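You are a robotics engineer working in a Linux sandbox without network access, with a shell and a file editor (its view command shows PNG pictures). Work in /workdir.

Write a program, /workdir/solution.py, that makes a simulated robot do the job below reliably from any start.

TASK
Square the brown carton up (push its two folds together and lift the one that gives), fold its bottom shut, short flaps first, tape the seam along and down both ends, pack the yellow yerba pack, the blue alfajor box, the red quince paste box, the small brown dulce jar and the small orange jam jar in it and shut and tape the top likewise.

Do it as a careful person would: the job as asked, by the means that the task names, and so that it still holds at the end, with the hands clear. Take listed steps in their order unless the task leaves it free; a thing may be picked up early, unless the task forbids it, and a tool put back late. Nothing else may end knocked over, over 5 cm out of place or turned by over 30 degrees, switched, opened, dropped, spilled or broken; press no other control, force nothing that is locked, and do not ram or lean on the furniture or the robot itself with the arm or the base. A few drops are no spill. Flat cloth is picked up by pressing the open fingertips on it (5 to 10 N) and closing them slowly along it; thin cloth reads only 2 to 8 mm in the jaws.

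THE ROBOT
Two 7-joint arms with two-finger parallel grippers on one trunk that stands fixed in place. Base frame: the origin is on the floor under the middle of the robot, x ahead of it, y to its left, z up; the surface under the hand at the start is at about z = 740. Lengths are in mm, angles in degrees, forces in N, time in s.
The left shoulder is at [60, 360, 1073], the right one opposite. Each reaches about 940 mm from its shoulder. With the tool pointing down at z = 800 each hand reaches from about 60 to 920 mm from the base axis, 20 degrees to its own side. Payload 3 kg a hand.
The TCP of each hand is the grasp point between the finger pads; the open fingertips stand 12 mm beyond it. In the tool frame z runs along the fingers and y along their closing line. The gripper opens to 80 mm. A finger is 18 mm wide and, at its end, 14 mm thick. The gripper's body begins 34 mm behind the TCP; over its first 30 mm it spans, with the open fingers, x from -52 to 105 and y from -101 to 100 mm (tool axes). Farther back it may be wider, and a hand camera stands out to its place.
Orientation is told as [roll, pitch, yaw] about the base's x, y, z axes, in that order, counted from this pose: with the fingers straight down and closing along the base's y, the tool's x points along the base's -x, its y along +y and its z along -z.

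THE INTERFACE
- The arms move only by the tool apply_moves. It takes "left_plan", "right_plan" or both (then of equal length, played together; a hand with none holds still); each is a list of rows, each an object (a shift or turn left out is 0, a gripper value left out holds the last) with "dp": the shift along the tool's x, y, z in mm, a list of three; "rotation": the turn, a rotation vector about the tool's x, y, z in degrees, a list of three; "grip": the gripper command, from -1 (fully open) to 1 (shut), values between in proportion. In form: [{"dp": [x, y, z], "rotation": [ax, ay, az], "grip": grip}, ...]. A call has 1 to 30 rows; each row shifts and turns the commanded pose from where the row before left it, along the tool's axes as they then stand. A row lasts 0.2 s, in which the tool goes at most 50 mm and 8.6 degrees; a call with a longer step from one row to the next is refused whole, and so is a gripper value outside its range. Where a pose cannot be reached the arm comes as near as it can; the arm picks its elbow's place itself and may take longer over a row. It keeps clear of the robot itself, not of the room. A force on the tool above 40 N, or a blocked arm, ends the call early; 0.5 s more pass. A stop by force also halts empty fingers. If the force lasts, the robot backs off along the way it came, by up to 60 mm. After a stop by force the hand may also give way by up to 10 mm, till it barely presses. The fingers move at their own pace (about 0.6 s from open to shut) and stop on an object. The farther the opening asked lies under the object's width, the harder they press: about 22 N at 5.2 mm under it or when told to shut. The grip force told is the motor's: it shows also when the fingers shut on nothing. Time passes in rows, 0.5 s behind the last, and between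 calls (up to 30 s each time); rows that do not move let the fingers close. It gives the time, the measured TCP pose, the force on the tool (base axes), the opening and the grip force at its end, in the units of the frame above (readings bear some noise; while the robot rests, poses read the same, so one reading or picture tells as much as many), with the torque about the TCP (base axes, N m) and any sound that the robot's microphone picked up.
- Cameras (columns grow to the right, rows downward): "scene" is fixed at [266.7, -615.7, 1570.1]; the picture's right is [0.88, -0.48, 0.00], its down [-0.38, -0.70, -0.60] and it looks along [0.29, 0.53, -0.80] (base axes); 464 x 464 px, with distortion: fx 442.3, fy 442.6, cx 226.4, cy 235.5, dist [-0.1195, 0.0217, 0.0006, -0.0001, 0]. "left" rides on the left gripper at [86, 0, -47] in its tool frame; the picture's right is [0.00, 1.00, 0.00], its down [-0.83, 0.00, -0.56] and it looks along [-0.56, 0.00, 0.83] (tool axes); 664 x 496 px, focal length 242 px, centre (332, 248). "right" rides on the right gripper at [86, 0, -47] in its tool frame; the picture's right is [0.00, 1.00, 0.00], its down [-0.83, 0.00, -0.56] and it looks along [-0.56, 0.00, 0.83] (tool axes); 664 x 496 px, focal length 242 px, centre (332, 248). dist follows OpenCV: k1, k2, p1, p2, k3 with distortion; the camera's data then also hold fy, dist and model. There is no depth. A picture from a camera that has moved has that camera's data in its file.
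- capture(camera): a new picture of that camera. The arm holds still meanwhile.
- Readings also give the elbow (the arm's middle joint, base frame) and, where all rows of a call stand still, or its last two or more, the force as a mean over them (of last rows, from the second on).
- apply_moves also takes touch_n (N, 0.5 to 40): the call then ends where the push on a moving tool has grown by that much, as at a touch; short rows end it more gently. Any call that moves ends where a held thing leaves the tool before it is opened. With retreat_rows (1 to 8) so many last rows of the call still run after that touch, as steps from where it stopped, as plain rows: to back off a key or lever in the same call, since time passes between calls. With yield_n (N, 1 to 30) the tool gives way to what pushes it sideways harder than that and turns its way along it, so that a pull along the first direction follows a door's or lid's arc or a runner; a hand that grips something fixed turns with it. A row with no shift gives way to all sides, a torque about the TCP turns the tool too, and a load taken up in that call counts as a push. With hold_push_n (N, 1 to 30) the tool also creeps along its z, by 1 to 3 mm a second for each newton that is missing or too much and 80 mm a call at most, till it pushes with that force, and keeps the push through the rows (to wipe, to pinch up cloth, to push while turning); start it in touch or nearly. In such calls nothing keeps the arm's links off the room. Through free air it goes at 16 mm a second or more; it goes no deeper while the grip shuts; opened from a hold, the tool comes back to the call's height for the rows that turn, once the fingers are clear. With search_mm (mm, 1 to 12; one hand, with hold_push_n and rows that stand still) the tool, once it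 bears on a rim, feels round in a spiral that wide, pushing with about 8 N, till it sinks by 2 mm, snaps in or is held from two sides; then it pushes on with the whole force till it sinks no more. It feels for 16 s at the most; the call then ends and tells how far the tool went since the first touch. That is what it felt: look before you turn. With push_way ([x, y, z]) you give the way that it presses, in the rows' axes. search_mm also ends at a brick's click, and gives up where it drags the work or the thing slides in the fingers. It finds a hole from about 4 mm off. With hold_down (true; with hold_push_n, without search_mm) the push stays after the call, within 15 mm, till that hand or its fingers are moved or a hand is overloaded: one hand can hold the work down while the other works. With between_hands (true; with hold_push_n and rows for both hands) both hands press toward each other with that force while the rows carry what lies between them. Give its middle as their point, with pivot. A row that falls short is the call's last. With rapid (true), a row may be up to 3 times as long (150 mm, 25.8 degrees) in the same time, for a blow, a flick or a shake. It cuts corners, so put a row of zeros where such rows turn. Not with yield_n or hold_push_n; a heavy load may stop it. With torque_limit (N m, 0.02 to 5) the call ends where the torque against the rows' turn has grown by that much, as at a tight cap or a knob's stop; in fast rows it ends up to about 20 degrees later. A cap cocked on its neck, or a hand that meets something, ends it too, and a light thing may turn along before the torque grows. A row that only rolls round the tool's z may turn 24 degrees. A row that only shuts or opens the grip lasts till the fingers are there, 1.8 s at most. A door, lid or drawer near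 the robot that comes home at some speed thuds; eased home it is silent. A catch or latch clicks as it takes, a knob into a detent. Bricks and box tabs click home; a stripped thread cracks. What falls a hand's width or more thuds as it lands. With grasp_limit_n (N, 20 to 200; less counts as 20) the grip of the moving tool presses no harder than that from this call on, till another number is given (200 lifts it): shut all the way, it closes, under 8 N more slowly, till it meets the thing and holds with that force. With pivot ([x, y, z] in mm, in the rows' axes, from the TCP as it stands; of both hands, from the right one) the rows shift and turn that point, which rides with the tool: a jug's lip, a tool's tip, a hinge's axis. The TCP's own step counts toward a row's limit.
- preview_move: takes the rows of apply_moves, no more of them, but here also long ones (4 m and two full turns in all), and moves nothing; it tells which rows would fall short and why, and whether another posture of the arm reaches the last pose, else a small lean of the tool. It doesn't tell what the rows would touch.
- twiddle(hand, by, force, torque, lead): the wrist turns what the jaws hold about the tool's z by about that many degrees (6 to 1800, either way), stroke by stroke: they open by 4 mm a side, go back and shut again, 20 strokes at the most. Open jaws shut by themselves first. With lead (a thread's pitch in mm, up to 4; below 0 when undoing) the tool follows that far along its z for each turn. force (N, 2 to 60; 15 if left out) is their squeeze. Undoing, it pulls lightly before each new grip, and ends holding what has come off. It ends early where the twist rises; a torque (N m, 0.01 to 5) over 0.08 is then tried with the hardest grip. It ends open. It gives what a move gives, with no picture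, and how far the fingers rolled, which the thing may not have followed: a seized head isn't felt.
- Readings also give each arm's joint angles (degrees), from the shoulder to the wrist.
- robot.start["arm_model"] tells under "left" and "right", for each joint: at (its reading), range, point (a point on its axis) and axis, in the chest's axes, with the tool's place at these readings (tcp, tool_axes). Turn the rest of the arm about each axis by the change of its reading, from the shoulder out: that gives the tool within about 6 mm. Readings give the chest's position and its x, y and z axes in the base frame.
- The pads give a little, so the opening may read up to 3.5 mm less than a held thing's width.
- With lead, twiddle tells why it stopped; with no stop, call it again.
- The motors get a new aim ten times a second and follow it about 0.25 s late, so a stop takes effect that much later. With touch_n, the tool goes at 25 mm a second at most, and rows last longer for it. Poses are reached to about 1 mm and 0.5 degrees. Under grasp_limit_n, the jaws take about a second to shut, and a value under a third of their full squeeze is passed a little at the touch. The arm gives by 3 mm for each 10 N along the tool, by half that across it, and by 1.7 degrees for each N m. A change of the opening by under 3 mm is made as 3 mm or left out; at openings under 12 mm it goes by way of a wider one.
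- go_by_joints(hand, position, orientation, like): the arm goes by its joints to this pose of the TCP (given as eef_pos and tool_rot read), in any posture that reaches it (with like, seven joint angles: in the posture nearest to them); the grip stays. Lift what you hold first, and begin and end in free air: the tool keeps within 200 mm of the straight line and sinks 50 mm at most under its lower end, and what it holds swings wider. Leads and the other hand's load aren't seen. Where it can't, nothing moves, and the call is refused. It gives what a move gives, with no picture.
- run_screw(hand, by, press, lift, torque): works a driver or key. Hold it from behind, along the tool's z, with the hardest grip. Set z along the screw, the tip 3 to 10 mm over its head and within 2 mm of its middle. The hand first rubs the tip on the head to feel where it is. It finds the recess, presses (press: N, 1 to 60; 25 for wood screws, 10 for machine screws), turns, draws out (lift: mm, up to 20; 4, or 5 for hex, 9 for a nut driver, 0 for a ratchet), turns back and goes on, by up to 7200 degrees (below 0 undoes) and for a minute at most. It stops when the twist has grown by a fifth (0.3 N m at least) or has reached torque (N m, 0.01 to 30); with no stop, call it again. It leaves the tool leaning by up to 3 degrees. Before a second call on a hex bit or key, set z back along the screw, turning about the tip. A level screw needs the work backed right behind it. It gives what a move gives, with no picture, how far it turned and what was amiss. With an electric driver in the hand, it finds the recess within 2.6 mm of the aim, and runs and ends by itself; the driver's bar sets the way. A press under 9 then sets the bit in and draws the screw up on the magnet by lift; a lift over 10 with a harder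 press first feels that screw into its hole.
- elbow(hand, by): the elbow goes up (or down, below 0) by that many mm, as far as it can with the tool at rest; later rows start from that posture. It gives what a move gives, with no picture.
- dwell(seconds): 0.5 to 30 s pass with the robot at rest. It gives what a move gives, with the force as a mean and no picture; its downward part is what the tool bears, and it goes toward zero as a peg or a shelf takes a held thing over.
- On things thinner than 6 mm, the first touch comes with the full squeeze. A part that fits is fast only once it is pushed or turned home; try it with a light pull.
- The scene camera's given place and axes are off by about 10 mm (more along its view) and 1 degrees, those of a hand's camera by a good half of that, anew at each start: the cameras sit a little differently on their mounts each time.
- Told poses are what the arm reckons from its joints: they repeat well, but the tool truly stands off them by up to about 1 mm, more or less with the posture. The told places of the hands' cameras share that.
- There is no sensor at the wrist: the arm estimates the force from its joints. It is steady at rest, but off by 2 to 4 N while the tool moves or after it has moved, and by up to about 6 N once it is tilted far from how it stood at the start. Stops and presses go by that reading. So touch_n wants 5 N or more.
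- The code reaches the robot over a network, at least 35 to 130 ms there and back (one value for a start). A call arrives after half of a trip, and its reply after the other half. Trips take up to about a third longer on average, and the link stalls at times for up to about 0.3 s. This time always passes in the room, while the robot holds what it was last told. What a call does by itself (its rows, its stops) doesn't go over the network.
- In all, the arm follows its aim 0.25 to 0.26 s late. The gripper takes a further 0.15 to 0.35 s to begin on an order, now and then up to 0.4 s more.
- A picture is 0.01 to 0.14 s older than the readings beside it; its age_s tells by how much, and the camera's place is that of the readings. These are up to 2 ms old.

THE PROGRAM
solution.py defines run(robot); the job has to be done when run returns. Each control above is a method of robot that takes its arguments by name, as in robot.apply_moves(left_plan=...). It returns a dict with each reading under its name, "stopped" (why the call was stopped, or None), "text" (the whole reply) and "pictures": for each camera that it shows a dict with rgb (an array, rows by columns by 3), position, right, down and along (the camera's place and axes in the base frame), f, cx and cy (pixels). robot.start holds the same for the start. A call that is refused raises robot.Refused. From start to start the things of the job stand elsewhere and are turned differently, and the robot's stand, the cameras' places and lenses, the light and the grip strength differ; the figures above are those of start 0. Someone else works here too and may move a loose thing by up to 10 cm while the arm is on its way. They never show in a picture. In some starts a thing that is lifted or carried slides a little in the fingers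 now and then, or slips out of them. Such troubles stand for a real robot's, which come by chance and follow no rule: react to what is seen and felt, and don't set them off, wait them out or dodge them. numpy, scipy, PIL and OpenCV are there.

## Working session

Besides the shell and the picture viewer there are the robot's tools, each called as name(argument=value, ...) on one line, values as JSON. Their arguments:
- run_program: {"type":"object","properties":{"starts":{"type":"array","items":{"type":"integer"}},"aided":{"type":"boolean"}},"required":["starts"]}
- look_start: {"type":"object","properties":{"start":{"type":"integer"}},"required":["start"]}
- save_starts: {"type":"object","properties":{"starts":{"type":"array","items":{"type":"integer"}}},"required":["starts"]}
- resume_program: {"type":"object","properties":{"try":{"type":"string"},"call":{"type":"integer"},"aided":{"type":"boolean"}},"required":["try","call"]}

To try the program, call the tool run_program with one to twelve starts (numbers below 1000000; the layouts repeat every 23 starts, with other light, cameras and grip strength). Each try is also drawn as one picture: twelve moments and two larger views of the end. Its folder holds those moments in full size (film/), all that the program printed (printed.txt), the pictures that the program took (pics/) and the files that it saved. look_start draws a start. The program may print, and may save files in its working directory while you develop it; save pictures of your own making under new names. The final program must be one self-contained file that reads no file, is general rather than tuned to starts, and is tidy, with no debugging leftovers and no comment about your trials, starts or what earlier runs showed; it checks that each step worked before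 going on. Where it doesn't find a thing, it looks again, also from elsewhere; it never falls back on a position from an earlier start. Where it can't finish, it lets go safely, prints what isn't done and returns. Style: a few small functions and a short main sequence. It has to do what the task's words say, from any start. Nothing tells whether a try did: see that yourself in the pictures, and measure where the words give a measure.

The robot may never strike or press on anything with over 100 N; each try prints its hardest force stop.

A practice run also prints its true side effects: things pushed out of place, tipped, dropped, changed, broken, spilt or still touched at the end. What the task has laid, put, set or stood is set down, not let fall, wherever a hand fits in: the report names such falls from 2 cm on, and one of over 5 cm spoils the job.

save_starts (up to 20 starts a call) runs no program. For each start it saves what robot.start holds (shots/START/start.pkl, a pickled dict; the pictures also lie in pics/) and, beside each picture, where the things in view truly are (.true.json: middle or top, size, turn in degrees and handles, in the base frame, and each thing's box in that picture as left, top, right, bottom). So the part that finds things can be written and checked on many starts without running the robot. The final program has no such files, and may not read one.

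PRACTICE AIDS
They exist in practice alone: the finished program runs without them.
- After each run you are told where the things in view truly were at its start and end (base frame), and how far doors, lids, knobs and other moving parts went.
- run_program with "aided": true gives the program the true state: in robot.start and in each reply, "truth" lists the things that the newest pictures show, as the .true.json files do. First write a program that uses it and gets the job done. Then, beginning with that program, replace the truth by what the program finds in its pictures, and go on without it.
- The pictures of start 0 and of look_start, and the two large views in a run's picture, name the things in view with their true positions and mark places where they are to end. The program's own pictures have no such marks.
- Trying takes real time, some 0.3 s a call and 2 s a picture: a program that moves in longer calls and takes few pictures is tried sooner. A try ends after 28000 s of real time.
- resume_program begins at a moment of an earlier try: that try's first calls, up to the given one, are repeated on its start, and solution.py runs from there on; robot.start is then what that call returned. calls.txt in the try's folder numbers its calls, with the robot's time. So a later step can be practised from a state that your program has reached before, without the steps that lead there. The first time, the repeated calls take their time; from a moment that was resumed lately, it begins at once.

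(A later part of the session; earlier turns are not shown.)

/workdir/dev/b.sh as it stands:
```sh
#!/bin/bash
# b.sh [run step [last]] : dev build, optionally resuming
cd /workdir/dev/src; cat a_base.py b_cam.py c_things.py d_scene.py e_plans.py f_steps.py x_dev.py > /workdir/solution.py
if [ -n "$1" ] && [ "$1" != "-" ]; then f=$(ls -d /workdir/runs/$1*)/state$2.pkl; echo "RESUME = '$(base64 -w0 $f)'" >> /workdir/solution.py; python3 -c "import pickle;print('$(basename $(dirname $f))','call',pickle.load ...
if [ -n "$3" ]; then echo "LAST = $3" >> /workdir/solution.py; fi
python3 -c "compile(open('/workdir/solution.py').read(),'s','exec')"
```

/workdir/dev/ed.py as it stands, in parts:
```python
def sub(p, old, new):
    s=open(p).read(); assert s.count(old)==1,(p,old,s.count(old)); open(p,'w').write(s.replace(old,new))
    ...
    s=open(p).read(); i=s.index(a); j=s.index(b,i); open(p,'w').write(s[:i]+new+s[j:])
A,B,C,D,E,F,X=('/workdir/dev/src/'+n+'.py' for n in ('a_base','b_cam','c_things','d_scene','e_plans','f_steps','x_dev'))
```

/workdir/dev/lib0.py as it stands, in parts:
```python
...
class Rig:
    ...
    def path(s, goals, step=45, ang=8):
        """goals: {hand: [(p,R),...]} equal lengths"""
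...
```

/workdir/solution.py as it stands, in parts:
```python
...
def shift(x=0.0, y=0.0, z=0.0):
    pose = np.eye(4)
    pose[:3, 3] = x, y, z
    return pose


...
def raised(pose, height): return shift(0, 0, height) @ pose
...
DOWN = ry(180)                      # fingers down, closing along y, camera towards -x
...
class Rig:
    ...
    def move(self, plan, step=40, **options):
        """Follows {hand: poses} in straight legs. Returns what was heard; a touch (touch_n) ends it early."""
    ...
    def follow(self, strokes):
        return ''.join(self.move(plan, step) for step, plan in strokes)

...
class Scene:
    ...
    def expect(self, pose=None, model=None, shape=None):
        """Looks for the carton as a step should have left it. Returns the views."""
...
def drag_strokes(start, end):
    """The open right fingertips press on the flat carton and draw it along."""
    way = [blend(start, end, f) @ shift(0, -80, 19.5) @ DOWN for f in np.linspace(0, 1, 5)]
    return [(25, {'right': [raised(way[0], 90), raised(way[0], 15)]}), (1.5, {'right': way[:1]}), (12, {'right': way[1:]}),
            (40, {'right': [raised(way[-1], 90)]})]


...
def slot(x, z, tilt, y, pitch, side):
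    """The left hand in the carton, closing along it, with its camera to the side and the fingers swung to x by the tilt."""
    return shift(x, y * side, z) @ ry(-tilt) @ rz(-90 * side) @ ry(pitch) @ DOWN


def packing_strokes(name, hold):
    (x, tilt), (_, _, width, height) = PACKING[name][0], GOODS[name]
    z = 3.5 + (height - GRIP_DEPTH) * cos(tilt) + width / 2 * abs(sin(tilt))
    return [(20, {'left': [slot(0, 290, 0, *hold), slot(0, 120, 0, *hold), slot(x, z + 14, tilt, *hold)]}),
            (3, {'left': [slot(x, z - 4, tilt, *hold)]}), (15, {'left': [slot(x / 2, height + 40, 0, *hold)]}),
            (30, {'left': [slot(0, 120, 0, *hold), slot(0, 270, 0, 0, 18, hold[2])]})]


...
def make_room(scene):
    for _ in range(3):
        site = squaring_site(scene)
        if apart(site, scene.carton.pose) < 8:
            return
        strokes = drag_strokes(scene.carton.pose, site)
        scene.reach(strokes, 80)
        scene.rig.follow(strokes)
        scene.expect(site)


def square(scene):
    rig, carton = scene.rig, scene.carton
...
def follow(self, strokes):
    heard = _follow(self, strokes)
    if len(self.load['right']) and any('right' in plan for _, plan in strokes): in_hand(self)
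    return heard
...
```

```bash
cd /workdir/runs; for d in 082_start* 079_start* 078_start*; do n=$(awk '/STEP 1 /,/DONE 1 /' $d/log.txt | grep -c SITE); if [ $n -gt 1 ]; then echo "== $d"; awk '/STEP 1 /,/DONE 1 /' $d/log.txt | grep -E "SITE|^F|apply.* r |RETRY" | head -14 | cut -c1-170; fi; done | head -120
```

```text
== 082_start24
F 59 carton [ 747. -171.  -22.] [2.] [0.91] err [-0.2 -0.7] -0.1 Bb0 Bf0 Bl0 Br-0 Tb0 Tf0 Tl0 Tr-0 w2
SITE [ 673. -174.  -17.]
  60 apply [0,7,-14,112,19,61,-94] r [1,2,-1] [-1,0,-1] 79.9 79.9 
  65 apply [10,37,0,100,0,44,32] r [0,2,-1] [-1,-1,0] 79.9 79.9 
  68 apply [10,45,0,98,0,37,32] r [0,2,-1] [0,0,1] 79.9 79.9 
  69 apply [10,46,0,97,0,37,32] r [0,2,-1] [-7,-1,12] 79.9 79.9 
  70 apply [10,38,1,114,-1,28,28] r [0,1,-1] [4,1,9] 79.9 79.9 
  71 apply [9,27,1,116,-1,36,28] r [0,0,-2] [0,0,0] 79.9 79.9 
F 80 carton [ 686. -176.  -20.] [3.] [0.92] err [ 0.3 -0.8] 0.5 Bb0 Bf0 Bl0 Br-0 Tb0 Tf0 Tl0 Tr-0 w2
SITE [ 673. -174.  -17.]
  81 apply [7,-4,-23,126,16,58,-94] r [0,2,0] [-1,1,0] 79.9 79.9 
  86 apply [12,28,-2,114,1,38,29] r [2,2,0] [0,-1,0] 79.9 79.9 
  89 apply [12,38,-2,112,2,30,28] r [0,1,0] [-1,-1,1] 79.9 79.9 
  90 apply [12,39,-2,112,2,29,29] r [1,0,0] [-4,-1,10] 79.9 79.9 
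== 082_start26
F 60 carton [ 611. -234.   -0.] [2.] [0.94] err [-0.9 -0.9] 0.1 Bb0 Bf0 Bl0 Br-0 Tb0 Tf0 Tl0 w2
SITE [ 469. -299.  -20.]
  61 apply [-20,-6,-5,128,17,61,-103] r [2,0,-1] [1,0,-1] 80.0 80.0 
  65 apply [65,42,-60,123,53,47,-30] r [1,0,-1] [0,0,-1] 80.0 80.0 
  68 apply [58,49,-51,120,61,42,-34] r [1,0,-1] [1,0,-1] 80.0 80.0 
  69 apply [57,50,-49,120,62,41,-34] r [1,-1,-1] [-1,1,14] 80.0 80.0 
  70 apply [66,36,-52,149,76,28,-35] r [2,0,-3] [6,1,17] 80.0 80.0 
  71 apply [91,26,-83,156,54,33,-19] r [2,0,-3] [0,0,-1] 80.0 80.0 
F 81 carton [ 481. -301.  -20.] [3.] [0.86] err [0.3 0.6] -0.1 Bb0 Bf0 Bl0 Br-0 Tb0 Tf0 Tl0 Tr-0 w2
SITE [ 558. -297.  -25.]
  82 apply [-16,-29,-26,146,2,65,-109] r [1,-1,0] [1,0,-1] 80.0 80.0 
  88 apply [85,21,-79,154,45,30,-15] r [1,0,-1] [0,-1,-1] 80.0 80.0 
  91 apply [58,30,-47,149,66,24,-30] r [1,0,-1] [0,-1,0] 80.0 80.0 
  92 apply [56,32,-46,148,69,24,-32] r [1,0,-1] [-5,0,20] 80.0 80.0 
== 082_start32
F 61 carton [ 415. -164.   10.] [2.] [0.94] err [-1.8 -0.8] 0.7 Bb0 Bf0 Bl0 Br-0 Tb0 Tf0 Tl0 Tr-0 w2
SITE [ 449. -136.   12.]
  62 apply [-77,-59,41,156,47,88,-132] r [0,0,-1] [1,1,1] 80.0 80.0 
  68 apply [-73,20,81,156,-46,29,40] r [1,1,1] [-1,0,-1] 80.0 80.0 
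  71 apply [-43,29,47,150,-67,22,55] r [1,2,1] [1,2,2] 80.0 80.0 
  72 apply [-42,31,45,149,-70,23,58] r [2,0,1] [-2,-1,22] 80.0 79.8 
  73 apply [-41,31,46,148,-69,23,57] r [2,1,1] [-2,1,6] 80.0 79.8 stopped in row 2 (right hand): the force on the tool passed its limit at 40 N (the readings are from aft
RETRY 73 stopped in row 2 (right hand): the force on the tool passed its limit at 40 N (the readings are from after the stop); the commanded pose is now the measured one
  77 apply [-41,31,46,148,-70,23,57] r [0,1,-1] [-1,1,6] 80.0 79.8 
  78 apply [-45,28,50,150,-63,24,53] r [1,0,-1] [0,2,-1] 80.0 80.0 
  80 apply [-103,38,120,152,-40,57,38] r [2,1,0] [1,2,0] 80.0 80.0 
F 90 carton [ 418. -161.   10.] [2.] [0.92] err [-1.5 -1.4] 0.6 Bb0 Bf0 Bl0 Br-0 Tb0 Tf0 Tl0 Tr-0 w2
F 96 carton [ 418. -162.   10.] [2.] [0.91] err [-1.4 -1.3] 0.7 Bb0 Bf0 Bl0 Br-0 Tb0 Tf0 Tl0 Tr-0 w2
SITE [ 449. -136.   12.]
== 082_start38
F 61 carton [ 577. -166.   -2.] [3.] [0.8] err [ 0.3 -0.9] -0.3 Bb0 Bf0 Bl0 Br-0 Tb0 Tf0 Tl0 Tr-0 w2
SITE [ 613. -221.  -22.]
  62 apply [-3,-17,-15,139,13,57,-94] r [-1,1,2] [0,1,2] 80.0 80.0 
  67 apply [6,18,6,132,-4,30,17] r [-2,1,1] [-2,-1,1] 80.0 80.0 
  70 apply [7,29,5,130,-6,21,18] r [-2,1,1] [0,1,1] 80.0 80.0 
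  71 apply [8,30,4,130,-6,20,19] r [-2,1,1] [-4,-1,15] 80.0 80.0 
  72 apply [7,30,0,130,0,20,29] r [-2,1,1] [-4,4,13] 80.0 79.6 
  73 apply [7,18,0,132,0,30,29] r [-1,0,1] [-1,-1,0] 80.0 80.0 
F 82 carton [ 612. -212.  -19.] [2.] [0.78] err [ 0.6 -0.6] -0.2 Bb0 Bf0 Bl0 Br-0 Tb0 Tf0 Tl0 Tr-0 w2
SITE [ 613. -221.  -22.]
  83 apply [-10,-12,-13,134,14,59,-100] r [-1,0,1] [0,0,1] 80.0 80.0 
  88 apply [10,18,-2,131,2,30,26] r [-1,0,1] [0,-1,1] 80.0 80.0 
  91 apply [10,29,-2,129,2,22,25] r [-1,0,1] [-1,0,1] 80.0 80.0 
  92 apply [10,31,-2,129,2,21,25] r [-1,0,1] [-7,-1,16] 80.0 80.0 
== 082_start40
F 61 carton [ 474. -175.   -4.] [2.] [0.85] err [-0.2 -0.3] -0.3 Bb0 Bl0 Br-0 Tb0 Tf0 Tl0 Tr-0 w2
SITE [ 450. -172.  -19.]
  62 apply [-18,-35,-7,154,12,62,-100] r [0,0,0] [0,0,2] 79.9 79.9 
  67 apply [100,36,-77,147,60,42,-24] r [-1,-1,-1] [0,0,0] 79.9 79.9 
  70 apply [85,43,-58,143,74,37,-32] r [-1,-2,-1] [-1,-1,1] 79.9 79.9 
  71 apply [83,44,-56,142,76,36,-33] r [-1,-1,-1] [-5,0,19] 79.9 79.9 
  72 apply [90,40,-57,148,80,33,-19] r [0,-1,-1] [7,-2,20] 79.9 79.9 
  73 apply [111,33,-83,155,60,38,-6] r [-1,0,-1] [-1,-1,0] 79.9 79.9 
F 84 carton [ 453. -174.  -13.] [2.] [0.87] err [-1.5 -0.4] -0.4 Bb0 Bf0 Bl0 Br-0 Tb0 Tf0 Tl0 Tr-0 w2
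SITE [ 450. -172.  -19.]
  85 apply [-77,-58,40,156,45,87,-133] r [-2,-1,-1] [-1,0,2] 79.9 79.9 
  90 apply [-69,-49,96,152,73,52,-20] r [-2,-2,0] [-1,-1,1] 79.9 79.9 
  93 apply [-82,-52,114,148,86,46,-27] r [-2,-2,1] [-1,-1,1] 79.9 79.9 
  94 apply [-83,-53,116,147,87,46,-28] r [-2,-2,1] [-5,1,20] 79.9 79.9 
== 082_start42
F 59 carton [ 651. -202.    1.] [2.] [0.82] err [ 0.3 -0.5] -0.6 Bb0 Bf0 Bl0 Br-0 Tb0 Tf0 Tl0 w2
SITE [ 526. -192.   -2.]
  60 apply [12,-2,-31,123,16,60,-98] r [1,0,-1] [0,0,0] 80.0 80.0 
  65 apply [6,27,2,117,-2,36,8] r [3,-1,-1] [0,0,0] 80.0 80.0 
  68 apply [6,36,2,115,-2,29,8] r [2,-2,-1] [0,1,1] 80.0 80.0 
  69 apply [6,38,2,115,-2,28,8] r [2,-2,-2] [-5,-2,13] 80.0 80.0 
  70 apply [10,25,0,140,-2,14,14] r [2,-1,-1] [4,-1,11] 80.0 80.0 
  71 apply [9,11,2,144,0,25,13] r [4,-3,1] [0,0,-1] 80.0 80.0 
F 80 carton [ 531. -195.   -1.] [2.] [0.92] err [1. 2.] -0.1 Bb0 Bf0 Bl0 Br-0 Tb0 Tf0 Tl0 Tr-0 w2
SITE [ 531. -195.   -1.]
  94 apply [5,6,7,142,14,32,1] r [2,-1,-2] [0,0,1] 50.0 80.0 
  95 apply [6,9,8,141,14,29,3] r [2,-1,-2] [0,-1,0] 50.0 80.0 
  96 apply [-3,0,0,142,13,38,-13] r [2,0,-2] [0,0,0] 50.0 80.0 
  97 apply [-3,-10,0,138,10,53,-9] r [3,-1,-2] [1,-1,0] 50.0 80.0 
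== 082_start43
F 59 carton [ 616. -159.    2.] [3.] [0.8] err [0.8 0.9] -0.5 Bb0 Bf0 Bl0 Br-0 Tb0 Tf0 Tl0 w2
SITE [ 527. -127.   -1.]
  60 apply [-2,-10,-13,132,15,57,-93] r [0,0,-1] [0,0,1] 80.0 80.0 
  64 apply [10,24,2,123,-2,34,11] r [0,0,0] [0,0,0] 80.0 80.0 
  67 apply [10,34,2,121,-3,26,12] r [0,0,-1] [0,0,0] 80.0 80.0 
  68 apply [10,35,2,120,-3,25,11] r [0,0,-1] [-7,-1,14] 80.0 80.0 
  69 apply [17,27,1,137,-2,16,21] r [1,0,0] [5,-3,13] 80.0 80.0 
  70 apply [16,13,2,140,-1,27,21] r [1,1,-1] [0,0,-2] 80.0 80.0 
F 79 carton [ 532. -130.   -1.] [3.] [0.84] err [1.  0.7] -0.6 Bb0 Bf0 Bl0 Br-0 Tb0 Tf0 Tl0 Tr-0 w2
SITE [ 532. -130.   -1.]
  93 apply [8,8,11,139,12,31,10] r [1,-1,-1] [0,0,2] 49.9 80.0 
  94 apply [10,12,12,138,10,28,14] r [1,-1,-1] [0,-1,2] 49.9 80.0 
  95 apply [0,0,5,143,13,36,-4] r [1,-1,-1] [1,2,0] 49.9 80.0 
  96 apply [0,-10,4,138,11,52,-1] r [1,-1,0] [0,1,0] 49.9 80.0 
== 082_start48
F 59 carton [ 560. -234.    0.] [2.] [0.88] err [ 0.2 -0.7] -0.0 Bb0 Bf0 Bl0 Br-0 Tb0 Tf0 Tl0 Tr-0 w2
SITE [ 528. -216.   -4.]
  60 apply [0,-16,-26,136,9,60,-100] r [2,-3,2] [-1,0,-2] 79.9 79.9 
  64 apply [6,15,-1,137,0,28,5] r [2,-4,1] [0,0,0] 79.9 79.9 
  67 apply [6,26,0,135,1,19,4] r [2,-4,2] [0,-1,0] 79.9 79.9 
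  68 apply [6,28,-1,135,1,18,5] r [2,-4,2] [-7,0,14] 79.9 79.9 
  69 apply [10,25,-2,141,2,14,10] r [2,-4,2] [4,0,11] 79.9 79.9 
  70 apply [10,11,-2,144,1,25,11] r [2,-3,2] [0,1,-1] 79.9 79.9 
F 79 carton [ 530. -218.   -3.] [3.] [0.88] err [ 0.1 -0.4] 0.4 Bb0 Bf0 Bl0 Br-0 Tb0 Tf0 Tl0 Tr-0 w2
SITE [ 530. -218.   -3.]
  93 apply [0,5,10,143,13,31,1] r [1,-3,0] [-1,-1,0] 50.0 79.9 
  94 apply [1,8,11,143,13,28,4] r [1,-3,1] [-1,-1,1] 50.0 79.9 
  95 apply [-8,-1,2,144,13,38,-13] r [1,-3,1] [-1,1,0] 50.0 79.9 
  96 apply [-8,-11,2,139,10,53,-10] r [2,-3,0] [1,1,-2] 50.0 79.9 
```

```bash
cd /workdir/dev; cat ed.py; rm -rf bak082; cp -r src bak082; python3 - <<'E'
import sys; sys.path.insert(0,'/workdir/dev')
from ed import *
sub(E, "slot(0, 290, 0, *hold), slot(0, 120, 0, *hold), slot(x, z + 14, tilt, *hold)]}),", "slot(0, 290, 0, *hold), slot(0, 145, 0, *hold), *(slot(x, z + up, tilt, *hold) for up in (58, 14))]}),")
sub(E, """shift(0, -80, 19.5) @ DOWN for f in np.linspace(0, 1, 5)]
    return [(25, {'right': [raised(way[0], 90), raised(way[0], 15)]}), (1.5, {'right': way[:1]}), (12, {'right': way[1:]}),""",
"""shift(0, -80, 22) @ DOWN for f in np.linspace(0, 1, 5)]
    return [(25, {'right': [raised(way[0], 90), raised(way[0], 12)]}), (2, {'right': way[:1]}), (10, {'right': way[1:]}),""")
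sub(F, """        scene.rig.follow(strokes)
        scene.expect(site)


def square""", """        scene.rig.follow(strokes[:2])
        scene.rig.move(strokes[2][1], strokes[2][0], hold_push_n=11)
        scene.rig.follow(strokes[3:])
        scene.expect(site)


def square""")
E
./b.sh - ; grep -n "hold_push" ../solution.py
```

```text
def sub(p, old, new):
    s=open(p).read(); assert s.count(old)==1,(p,old,s.count(old)); open(p,'w').write(s.replace(old,new))
def between(p, a, b, new):
    s=open(p).read(); i=s.index(a); j=s.index(b,i); open(p,'w').write(s[:i]+new+s[j:])
A,B,C,D,E,F,X=('/workdir/dev/src/'+n+'.py' for n in ('a_base','b_cam','c_things','d_scene','e_plans','f_steps','x_dev'))
1120:        scene.rig.move(strokes[2][1], strokes[2][0], hold_push_n=11)
```

```bash
cd /workdir/dev; python3 - <<'E'
import sys; sys.path.insert(0,'/workdir/dev')
from ed import *
sub(E, """    return [(20, {'left': [slot(0, 290, 0, *hold), slot(0, 145, 0, *hold), *(slot(x, z + up, tilt, *hold) for up in (58, 14))]}),""",
"""    entry = [(0, 120)] if tilt else [(0, 145), (x, 125)]       # the hand's body is between the short flaps by then
    return [(20, {'left': [slot(*station, 0, *hold) for station in [(0, 290), *entry]] + [slot(x, z + 14, tilt, *hold)]}),""")
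E
./b.sh - ; cat mk2.sh; export OMP_NUM_THREADS=1; timeout 400 ./mk2.sh 7 9 2>&1 | tail -8 | cut -c1-200
```

```text
#!/bin/bash
cd /workdir/dev; printf '%s\n' "$@" | xargs -P2 -I{} sh -c 'python3 mock.py {} 2>&1 | tr "\n" " " | sed "s/The carton is packed and taped./OK/" | sed -E "s/ [0-9]+s  / /g" | sed -E "s,\([0-9]+ -[0-9]+ -?[0-9]+\) g[0-9]+ m\[[12][0-9]\,[123][0-9]\],,g" | cut -c1-420; echo' | grep --line-buffered .
9 202      (463 -173 16) g34 m[18] 2s cage2:16/84  (457 -127 49) g15 m[20,26,13,32,26] 3s J11 J12 J13 J14 J15OK {} 18s 
7 446      (582 -211 20) g34 m[20] 1s cage0:24/122  (570 -218 27) g51 m[18,29,20,32,22] 9sOK {} 36s 
```

run_program(starts=[7,27,28,29,31,33,34,37,39,64,44,45], aided=true)

```text
start 7: the program ran to its end; ended at 1047 s after 627 calls; force stops 0; side effects: none; picture: runs/084_start7/film.png
truly, at the start (base frame, mm): brown carton middle [621.0, -280.0, 742.0], turned -86.0 degrees; yellow yerba pack middle [667.0, 82.0, 775.0], turned -128.0 degrees; brown carton inside top [577.0, -284.0, 823.0], turned -86.0 degrees; blue alfajor box middle [739.0, 25.0, 771.0], turned -128.0 degrees; red quince paste box middle [561.0, 166.0, 767.0], turned -128.0 degrees; small brown dulce jar middle [640.0, 169.0, 779.0], turned -128.0 degrees; small orange jam jar middle [576.0, 88.0, 779.0], turned -128.0 degrees; brown carton back bottom flap middle [542.0, -447.0, 751.0], turned to 0.0 degrees (shut 90.0, open 0.0); brown carton front bottom flap middle [530.0, -287.0, 742.0], turned to 0.0 degrees (shut 90.0, open 0.0); brown carton back wall middle [633.0, -440.0, 751.0], turned to 178.0 degrees (shut 90.0, open 0.0); brown carton left bottom flap middle [531.0, -247.0, 748.0], turned to 0.0 degrees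 (shut 90.0, open 0.0); brown carton left wall middle [618.0, -240.0, 748.0], turned to 2.0 degrees (shut 90.0, open 0.0); brown carton back top flap middle [725.0, -433.0, 751.0], turned to 0.0 degrees (shut 90.0, open 0.0); brown carton front top flap middle [712.0, -273.0, 742.0], turned to 0.0 degrees (shut 90.0, open 0.0); brown carton left top flap middle [705.0, -234.0, 748.0], turned to 0.0 degrees (shut 90.0, open 0.0); red tape gun middle [670.0, -659.0, 769.0], turned 22.0 degrees
truly, at the end (base frame, mm): brown carton middle [534.0, -118.0, 792.0], turned 28.0 degrees; brown carton left top flap middle [502.0, -225.0, 840.0], turned to 89.8 degrees (shut 90.0, open 0.0); brown carton right top flap middle [647.0, -151.0, 840.0], turned to 89.8 degrees (shut 90.0, open 0.0); brown carton front top flap middle [553.0, -153.0, 843.0], turned to 90.1 degrees (shut 90.0, open 0.0); brown carton back top flap middle [596.0, -223.0, 844.0], turned to 90.1 degrees (shut 90.0, open 0.0); brown carton left wall middle [467.0, -246.0, 793.0], turned to 87.9 degrees (shut 90.0, open 0.0); brown carton right wall middle [682.0, -132.0, 793.0], turned to 87.9 degrees (shut 90.0, open 0.0); green parts tray middle [656.0, 90.0, 746.0], turned -128.0 degrees; brown carton back wall middle [615.0, -260.0, 793.0], turned to 92.1 degrees (shut 90.0, open 0.0); red tape gun middle [668.0, -655.0, 769.0], turned 22.0 degrees
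truly, parts that move: brown carton back bottom flap turns from 90 (shut) to 0 (open) degrees: 0 at the start, 0 to 89.6 on the way, 89.6 at the end; brown carton front bottom flap turns from 90 (shut) to 0 (open) degrees: 0 at the start, -0.1 to 89.6 on the way, 89.6 at the end; brown carton back wall turns from 90 (shut) to 0 (open) degrees: 178 at the start, 45.9 to 178 on the way, 92.1 at the end; brown carton left bottom flap turns from 90 (shut) to 0 (open) degrees: 0 at the start, 0 to 164.2 on the way, 89.7 at the end; brown carton left wall turns from 90 (shut) to 0 (open) degrees: 2 at the start, 2 to 134.1 on the way, 87.9 at the end; brown carton back top flap turns from 90 (shut) to 0 (open) degrees: 0 at the start, -64.8 to 90.1 on the way, 90.1 at the end; brown carton front top flap turns from 90 (shut) to 0 (open) degrees: 0 at the start, -67.5 to 90.1 on the way, 90.1 at the end; brown carton left top flap turns from 90 (shut) to 0 (open) degrees: 0 at the start, -0.9 to 100.3 on the way, 89.8 at the end
all done 627 1448

start 27: the program ran to its end; ended at 1068 s after 618 calls; force stops 0; side effects: none; picture: runs/084_start27/film.png
truly, at the start (base frame, mm): brown carton middle [619.0, -287.0, 742.0], turned -66.0 degrees; yellow yerba pack middle [812.0, 95.0, 775.0], turned 155.0 degrees; brown carton inside top [578.0, -305.0, 823.0], turned -66.0 degrees; blue alfajor box middle [773.0, 12.0, 771.0], turned 155.0 degrees; red quince paste box middle [869.0, 218.0, 767.0], turned 155.0 degrees; small brown dulce jar middle [891.0, 141.0, 779.0], turned 155.0 degrees; small orange jam jar middle [796.0, 185.0, 779.0], turned 155.0 degrees; brown carton front bottom flap middle [535.0, -324.0, 742.0], turned to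 0.0 degrees (shut 90.0, open 0.0); brown carton left bottom flap middle [523.0, -286.0, 748.0], turned to 0.0 degrees (shut 90.0, open 0.0); brown carton back bottom flap middle [599.0, -470.0, 751.0], turned to 0.0 degrees (shut 90.0, open 0.0); brown carton left wall middle [603.0, -251.0, 748.0], turned to 2.0 degrees (shut 90.0, open 0.0); brown carton back wall middle [683.0, -434.0, 751.0], turned to 178.0 degrees (shut 90.0, open 0.0); brown carton left top flap middle [683.0, -216.0, 748.0], turned to 0.0 degrees (shut 90.0, open 0.0); brown carton front top flap middle [703.0, -251.0, 742.0], turned to 0.0 degrees (shut 90.0, open 0.0); brown carton back top flap middle [767.0, -397.0, 751.0], turned to 0.0 degrees (shut 90.0, open 0.0)
truly, at the end (base frame, mm): brown carton middle [564.0, -103.0, 792.0], turned 24.0 degrees; brown carton right top flap middle [675.0, -145.0, 839.0], turned to 89.8 degrees (shut 90.0, open 0.0); brown carton left top flap middle [526.0, -208.0, 839.0], turned to 89.8 degrees (shut 90.0, open 0.0); brown carton front top flap middle [581.0, -140.0, 843.0], turned to 90.1 degrees (shut 90.0, open 0.0); brown carton back top flap middle [620.0, -213.0, 843.0], turned to 90.0 degrees (shut 90.0, open 0.0); brown carton left wall middle [489.0, -226.0, 792.0], turned to 87.6 degrees (shut 90.0, open 0.0); brown carton right wall middle [712.0, -127.0, 792.0], turned to 87.6 degrees (shut 90.0, open 0.0); brown carton back wall middle [637.0, -250.0, 792.0], turned to 92.4 degrees (shut 90.0, open 0.0); green parts tray middle [817.0, 107.0, 746.0], turned 155.0 degrees; red tape gun middle [731.0, -636.0, 769.0], turned 24.0 degrees
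truly, parts that move: brown carton front bottom flap turns from 90 (shut) to 0 (open) degrees: 0 at the start, -0.2 to 90.3 on the way, 90 at the end; brown carton left bottom flap turns from 90 (shut) to 0 (open) degrees: 0 at the start, 0 to 164.8 on the way, 89.7 at the end; brown carton back bottom flap turns from 90 (shut) to 0 (open) degrees: 0 at the start, 0 to 90.3 on the way, 90 at the end; brown carton left wall turns from 90 (shut) to 0 (open) degrees: 2 at the start, 2 to 134.6 on the way, 87.6 at the end; brown carton back wall turns from 90 (shut) to 0 (open) degrees: 178 at the start, 45.4 to 178 on the way, 92.4 at the end; brown carton left top flap turns from 90 (shut) to 0 (open) degrees: 0 at the start, -0.4 to 99.1 on the way, 89.8 at the end; brown carton front top flap turns from 90 (shut) to 0 (open) degrees: 0 at the start, -64.5 to 90.1 on the way, 90.1 at the end; brown carton back top flap turns from 90 (shut) to 0 (open) degrees: 0 at the start, -66.4 to 90.1 on the way, 90 at the end
all done 618 1525

start 28: the program ran to its end; ended at 1095 s after 626 calls; force stops 0; side effects: none; picture: runs/084_start28/film.png
truly, at the start (base frame, mm): brown carton middle [598.0, -124.0, 742.0], turned -78.0 degrees; yellow yerba pack middle [677.0, 216.0, 775.0], turned -106.0 degrees; brown carton inside top [555.0, -134.0, 823.0], turned -78.0 degrees; blue alfajor box middle [766.0, 191.0, 771.0], turned -106.0 degrees; red quince paste box middle [547.0, 252.0, 767.0], turned -106.0 degrees; small brown dulce jar middle [619.0, 286.0, 779.0], turned -106.0 degrees; small orange jam jar middle [591.0, 186.0, 779.0], turned -106.0 degrees; brown carton back wall middle [632.0, -281.0, 751.0], turned to 178.0 degrees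 (shut 90.0, open 0.0); brown carton back bottom flap middle [542.0, -300.0, 751.0], turned to 0.0 degrees (shut 90.0, open 0.0); green parts tray middle [664.0, 219.0, 746.0], turned -106.0 degrees; brown carton back top flap middle [721.0, -262.0, 751.0], turned to 0.0 degrees (shut 90.0, open 0.0); brown carton front bottom flap middle [509.0, -143.0, 742.0], turned to 0.0 degrees (shut 90.0, open 0.0); brown carton left wall middle [590.0, -85.0, 748.0], turned to 2.0 degrees (shut 90.0, open 0.0); brown carton left bottom flap middle [505.0, -103.0, 748.0], turned to 0.0 degrees (shut 90.0, open 0.0); brown carton front top flap middle [688.0, -105.0, 742.0], turned to 0.0 degrees (shut 90.0, open 0.0); brown carton left top flap middle [676.0, -67.0, 748.0], turned to 0.0 degrees (shut 90.0, open 0.0)
truly, at the end (base frame, mm): brown carton middle [545.0, -113.0, 792.0], turned 26.0 degrees; brown carton right top flap middle [657.0, -151.0, 839.0], turned to 89.7 degrees (shut 90.0, open 0.0); brown carton left top flap middle [510.0, -219.0, 839.0], turned to 89.7 degrees (shut 90.0, open 0.0); brown carton front top flap middle [563.0, -149.0, 843.0], turned to 90.0 degrees (shut 90.0, open 0.0); brown carton back top flap middle [604.0, -220.0, 843.0], turned to 90.0 degrees (shut 90.0, open 0.0); brown carton right wall middle [693.0, -132.0, 792.0], turned to 87.6 degrees (shut 90.0, open 0.0); brown carton left wall middle [474.0, -238.0, 792.0], turned to 87.6 degrees (shut 90.0, open 0.0); brown carton back wall middle [622.0, -257.0, 792.0], turned to 92.4 degrees (shut 90.0, open 0.0); green parts tray middle [664.0, 219.0, 746.0], turned -106.0 degrees; red tape gun middle [672.0, -528.0, 769.0], turned -2.0 degrees
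truly, parts that move: brown carton back wall turns from 90 (shut) to 0 (open) degrees: 178 at the start, 46.1 to 178 on the way, 92.4 at the end; brown carton back bottom flap turns from 90 (shut) to 0 (open) degrees: 0 at the start, 0 to 90.2 on the way, 90 at the end; brown carton back top flap turns from 90 (shut) to 0 (open) degrees: 0 at the start, -66.5 to 90 on the way, 90 at the end; brown carton front bottom flap turns from 90 (shut) to 0 (open) degrees: 0 at the start, 0 to 90.3 on the way, 90 at the end; brown carton left wall turns from 90 (shut) to 0 (open) degrees: 2 at the start, 2 to 133.9 on the way, 87.6 at the end; brown carton left bottom flap turns from 90 (shut) to 0 (open) degrees: 0 at the start, 0 to 164.8 on the way, 89.7 at the end; brown carton front top flap turns from 90 (shut) to 0 (open) degrees: 0 at the start, -66 to 90 on the way, 90 at the end; brown carton left top flap turns from 90 (shut) to 0 (open) degrees: 0 at the start, -1 to 98.6 on the way, 89.7 at the end
Trying to pack the dulce jar: stopped in row 5 (left hand): the held thing left the tool; the commanded pose is now the measured one.
all done 626 1582

start 29: the program ran to its end; ended at 1107 s after 622 calls; force stops 0; side effects: none; picture: runs/084_start29/film.png
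truly, at the start (base frame, mm): brown carton middle [606.0, -113.0, 742.0], turned -103.0 degrees; yellow yerba pack middle [654.0, 174.0, 775.0], turned 95.0 degrees; brown carton inside top [563.0, -103.0, 823.0], turned -103.0 degrees; blue alfajor box middle [562.0, 166.0, 771.0], turned 95.0 degrees; red quince paste box middle [789.0, 186.0, 767.0], turned 95.0 degrees; small brown dulce jar middle [733.0, 129.0, 779.0], turned 95.0 degrees; small orange jam jar middle [724.0, 232.0, 779.0], turned 95.0 degrees; brown carton back wall middle [570.0, -269.0, 751.0], turned to 178.0 degrees (shut 90.0, open 0.0); brown carton back bottom flap middle [481.0, -248.0, 751.0], turned to 0.0 degrees (shut 90.0, open 0.0); green parts tray middle [667.0, 175.0, 746.0], turned 95.0 degrees; brown carton back top flap middle [659.0, -290.0, 751.0], turned to 0.0 degrees (shut 90.0, open 0.0); brown carton front bottom flap middle [518.0, -93.0, 742.0], turned to 0.0 degrees (shut 90.0, open 0.0); brown carton left wall middle [616.0, -74.0, 748.0], turned to 2.0 degrees (shut 90.0, open 0.0); brown carton left bottom flap middle [530.0, -55.0, 748.0], turned to 0.0 degrees (shut 90.0, open 0.0); brown carton front top flap middle [695.0, -134.0, 742.0], turned to 0.0 degrees (shut 90.0, open 0.0); brown carton left top flap middle [701.0, -94.0, 748.0], turned to 0.0 degrees (shut 90.0, open 0.0)
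truly, at the end (base frame, mm): brown carton middle [490.0, -73.0, 792.0], turned 38.0 degrees; brown carton right top flap middle [608.0, -88.0, 839.0], turned to 89.9 degrees (shut 90.0, open 0.0); brown carton left top flap middle [477.0, -185.0, 839.0], turned to 89.9 degrees (shut 90.0, open 0.0); brown carton right wall middle [639.0, -62.0, 792.0], turned to 87.6 degrees (shut 90.0, open 0.0); brown carton left wall middle [446.0, -211.0, 792.0], turned to 87.6 degrees (shut 90.0, open 0.0); brown carton front top flap middle [515.0, -106.0, 843.0], turned to 90.2 degrees (shut 90.0, open 0.0); brown carton back top flap middle [570.0, -167.0, 843.0], turned to 90.2 degrees (shut 90.0, open 0.0); green parts tray middle [667.0, 175.0, 746.0], turned 95.0 degrees; brown carton back wall middle [595.0, -199.0, 792.0], turned to 92.4 degrees (shut 90.0, open 0.0); red tape gun middle [590.0, -525.0, 769.0], turned 15.0 degrees; carton leaflet middle [959.0, -42.0, 873.0], turned -87.0 degrees
truly, parts that move: brown carton back wall turns from 90 (shut) to 0 (open) degrees: 178 at the start, 45.9 to 178 on the way, 92.4 at the end; brown carton back bottom flap turns from 90 (shut) to 0 (open) degrees: 0 at the start, 0 to 90.2 on the way, 90 at the end; brown carton back top flap turns from 90 (shut) to 0 (open) degrees: 0 at the start, -66 to 90.2 on the way, 90.2 at the end; brown carton front bottom flap turns from 90 (shut) to 0 (open) degrees: 0 at the start, 0 to 90.3 on the way, 90 at the end; brown carton left wall turns from 90 (shut) to 0 (open) degrees: 2 at the start, 2 to 134.1 on the way, 87.6 at the end; brown carton left bottom flap turns from 90 (shut) to 0 (open) degrees: 0 at the start, 0 to 165 on the way, 89.7 at the end; brown carton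 front top flap turns from 90 (shut) to 0 (open) degrees: 0 at the start, -65 to 90.2 on the way, 90.2 at the end; brown carton left top flap turns from 90 (shut) to 0 (open) degrees: 0 at the start, -0.3 to 99.9 on the way, 89.9 at the end
all done 622 1486

start 31: the program ran to its end; ended at 1022 s after 612 calls; force stops 0; side effects: none; picture: runs/084_start31/film.png
truly, at the start (base frame, mm): brown carton middle [495.0, -171.0, 742.0], turned -89.0 degrees; yellow yerba pack middle [616.0, 177.0, 775.0], turned 124.0 degrees; brown carton inside top [450.0, -172.0, 823.0], turned -89.0 degrees; blue alfajor box middle [540.0, 125.0, 771.0], turned 124.0 degrees; red quince paste box middle [728.0, 252.0, 767.0], turned 124.0 degrees; small brown dulce jar middle [707.0, 175.0, 779.0], turned 124.0 degrees; small orange jam jar middle [650.0, 262.0, 779.0], turned 124.0 degrees; brown carton left top flap middle [582.0, -130.0, 748.0], turned to 0.0 degrees (shut 90.0, open 0.0); brown carton front top flap middle [586.0, -170.0, 742.0], turned to 0.0 degrees (shut 90.0, open 0.0); brown carton left wall middle [494.0, -131.0, 748.0], turned to 2.0 degrees (shut 90.0, open 0.0); brown carton back top flap middle [588.0, -330.0, 751.0], turned to 0.0 degrees (shut 90.0, open 0.0); brown carton back wall middle [497.0, -331.0, 751.0], turned to 178.0 degrees (shut 90.0, open 0.0); brown carton left bottom flap middle [407.0, -132.0, 748.0], turned to 0.0 degrees (shut 90.0, open 0.0); brown carton front bottom flap middle [403.0, -172.0, 742.0], turned to 0.0 degrees (shut 90.0, open 0.0); green parts tray middle [627.0, 184.0, 746.0], turned 124.0 degrees; brown carton back bottom flap middle [405.0, -332.0, 751.0], turned to 0.0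 degrees (shut 90.0, open 0.0)
truly, at the end (base frame, mm): brown carton middle [496.0, -76.0, 792.0], turned 35.0 degrees; brown carton right top flap middle [613.0, -96.0, 839.0], turned to 90.0 degrees (shut 90.0, open 0.0); brown carton left top flap middle [478.0, -187.0, 839.0], turned to 90.0 degrees (shut 90.0, open 0.0); brown carton front top flap middle [519.0, -110.0, 843.0], turned to 90.3 degrees (shut 90.0, open 0.0); brown carton right wall middle [645.0, -71.0, 792.0], turned to 87.6 degrees (shut 90.0, open 0.0); brown carton back top flap middle [572.0, -173.0, 843.0], turned to 90.2 degrees (shut 90.0, open 0.0); brown carton left wall middle [446.0, -212.0, 792.0], turned to 87.6 degrees (shut 90.0, open 0.0); brown carton back wall middle [595.0, -207.0, 792.0], turned to 92.4 degrees (shut 90.0, open 0.0); green parts tray middle [627.0, 184.0, 746.0], turned 124.0 degrees; red tape gun middle [578.0, -529.0, 769.0], turned 7.0 degrees
truly, parts that move: brown carton left top flap turns from 90 (shut) to 0 (open) degrees: 0 at the start, 0 to 99.6 on the way, 90 at the end; brown carton front top flap turns from 90 (shut) to 0 (open) degrees: 0 at the start, -65.9 to 90.3 on the way, 90.3 at the end; brown carton left wall turns from 90 (shut) to 0 (open) degrees: 2 at the start, 2 to 134 on the way, 87.6 at the end; brown carton back top flap turns from 90 (shut) to 0 (open) degrees: 0 at the start, -67 to 90.2 on the way, 90.2 at the end; brown carton back wall turns from 90 (shut) to 0 (open) degrees: 178 at the start, 46 to 178 on the way, 92.4 at the end; brown carton left bottom flap turns from 90 (shut) to 0 (open) degrees: 0 at the start, 0 to 164.8 on the way, 89.7 at the end; brown carton front bottom flap turns from 90 (shut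) to 0 (open) degrees: 0 at the start, 0 to 90.3 on the way, 90 at the end; brown carton back bottom flap turns from 90 (shut) to 0 (open) degrees: 0 at the start, 0 to 90.3 on the way, 90 at the end
all done 612 1350

start 33: the program ran to its end; ended at 1019 s after 616 calls; force stops 0; side effects: none; picture: runs/084_start33/film.png
truly, at the start (base frame, mm): yellow yerba pack middle [655.0, 80.0, 775.0], turned 169.0 degrees; brown carton inside top [460.0, -257.0, 823.0], turned -63.0 degrees; blue alfajor box middle [637.0, -10.0, 771.0], turned 169.0 degrees; red quince paste box middle [680.0, 213.0, 767.0], turned 169.0 degrees; small brown dulce jar middle [720.0, 144.0, 779.0], turned 169.0 degrees; small orange jam jar middle [618.0, 164.0, 779.0], turned 169.0 degrees; brown carton left bottom flap middle [403.0, -241.0, 748.0], turned to 0.0 degrees (shut 90.0, open 0.0); brown carton left wall middle [481.0, -201.0, 748.0], turned to 2.0 degrees (shut 90.0, open 0.0); green parts tray middle [657.0, 93.0, 746.0], turned 169.0 degrees; brown carton front bottom flap middle [418.0, -278.0, 742.0], turned to 0.0 degrees (shut 90.0, open 0.0); brown carton left top flap middle [559.0, -161.0, 748.0], turned to 0.0 degrees (shut 90.0, open 0.0); brown carton front top flap middle [581.0, -195.0, 742.0], turned to 0.0 degrees (shut 90.0, open 0.0); brown carton back bottom flap middle [491.0, -421.0, 751.0], turned to 0.0 degrees (shut 90.0, open 0.0); brown carton back wall middle [572.0, -379.0, 751.0], turned to 178.0 degrees (shut 90.0, open 0.0); brown carton back top flap middle [653.0, -337.0, 751.0], turned to 0.0 degrees (shut 90.0, open 0.0)
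truly, at the end (base frame, mm): brown carton middle [484.0, -183.0, 792.0], turned 35.0 degrees; brown carton right top flap middle [601.0, -203.0, 839.0], turned to 89.8 degrees (shut 90.0, open 0.0); brown carton left top flap middle [466.0, -294.0, 839.0], turned to 89.8 degrees (shut 90.0, open 0.0); brown carton front top flap middle [507.0, -216.0, 843.0], turned to 90.1 degrees (shut 90.0, open 0.0); brown carton back top flap middle [560.0, -280.0, 843.0], turned to 90.0 degrees (shut 90.0, open 0.0); brown carton right wall middle [633.0, -178.0, 792.0], turned to 87.6 degrees (shut 90.0, open 0.0); brown carton left wall middle [434.0, -318.0, 792.0], turned to 87.6 degrees (shut 90.0, open 0.0); brown carton back wall middle [583.0, -313.0, 792.0], turned to 92.4 degrees (shut 90.0, open 0.0); green parts tray middle [657.0, 93.0, 746.0], turned 169.0 degrees; red tape gun middle [580.0, -659.0, 769.0], turned 10.0 degrees
truly, parts that move: brown carton left bottom flap turns from 90 (shut) to 0 (open) degrees: 0 at the start, 0 to 165 on the way, 89.7 at the end; brown carton left wall turns from 90 (shut) to 0 (open) degrees: 2 at the start, 2 to 133.9 on the way, 87.6 at the end; brown carton front bottom flap turns from 90 (shut) to 0 (open) degrees: 0 at the start, -0.2 to 90.2 on the way, 90 at the end; brown carton left top flap turns from 90 (shut) to 0 (open) degrees: 0 at the start, 0 to 100 on the way, 89.8 at the end; brown carton front top flap turns from 90 (shut) to 0 (open) degrees: 0 at the start, -64.8 to 90.1 on the way, 90.1 at the end; brown carton back bottom flap turns from 90 (shut) to 0 (open) degrees: 0 at the start, 0 to 90.1 on the way, 90 at the end; brown carton back wall turns from 90 (shut) to 0 (open) degrees: 178 at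 the start, 46.1 to 178 on the way, 92.4 at the end; brown carton back top flap turns from 90 (shut) to 0 (open) degrees: 0 at the start, -66.6 to 90 on the way, 90 at the end
all done 616 1323

start 34: the program ran to its end; ended at 1026 s after 612 calls; force stops 0; side effects: none; picture: runs/084_start34/film.png
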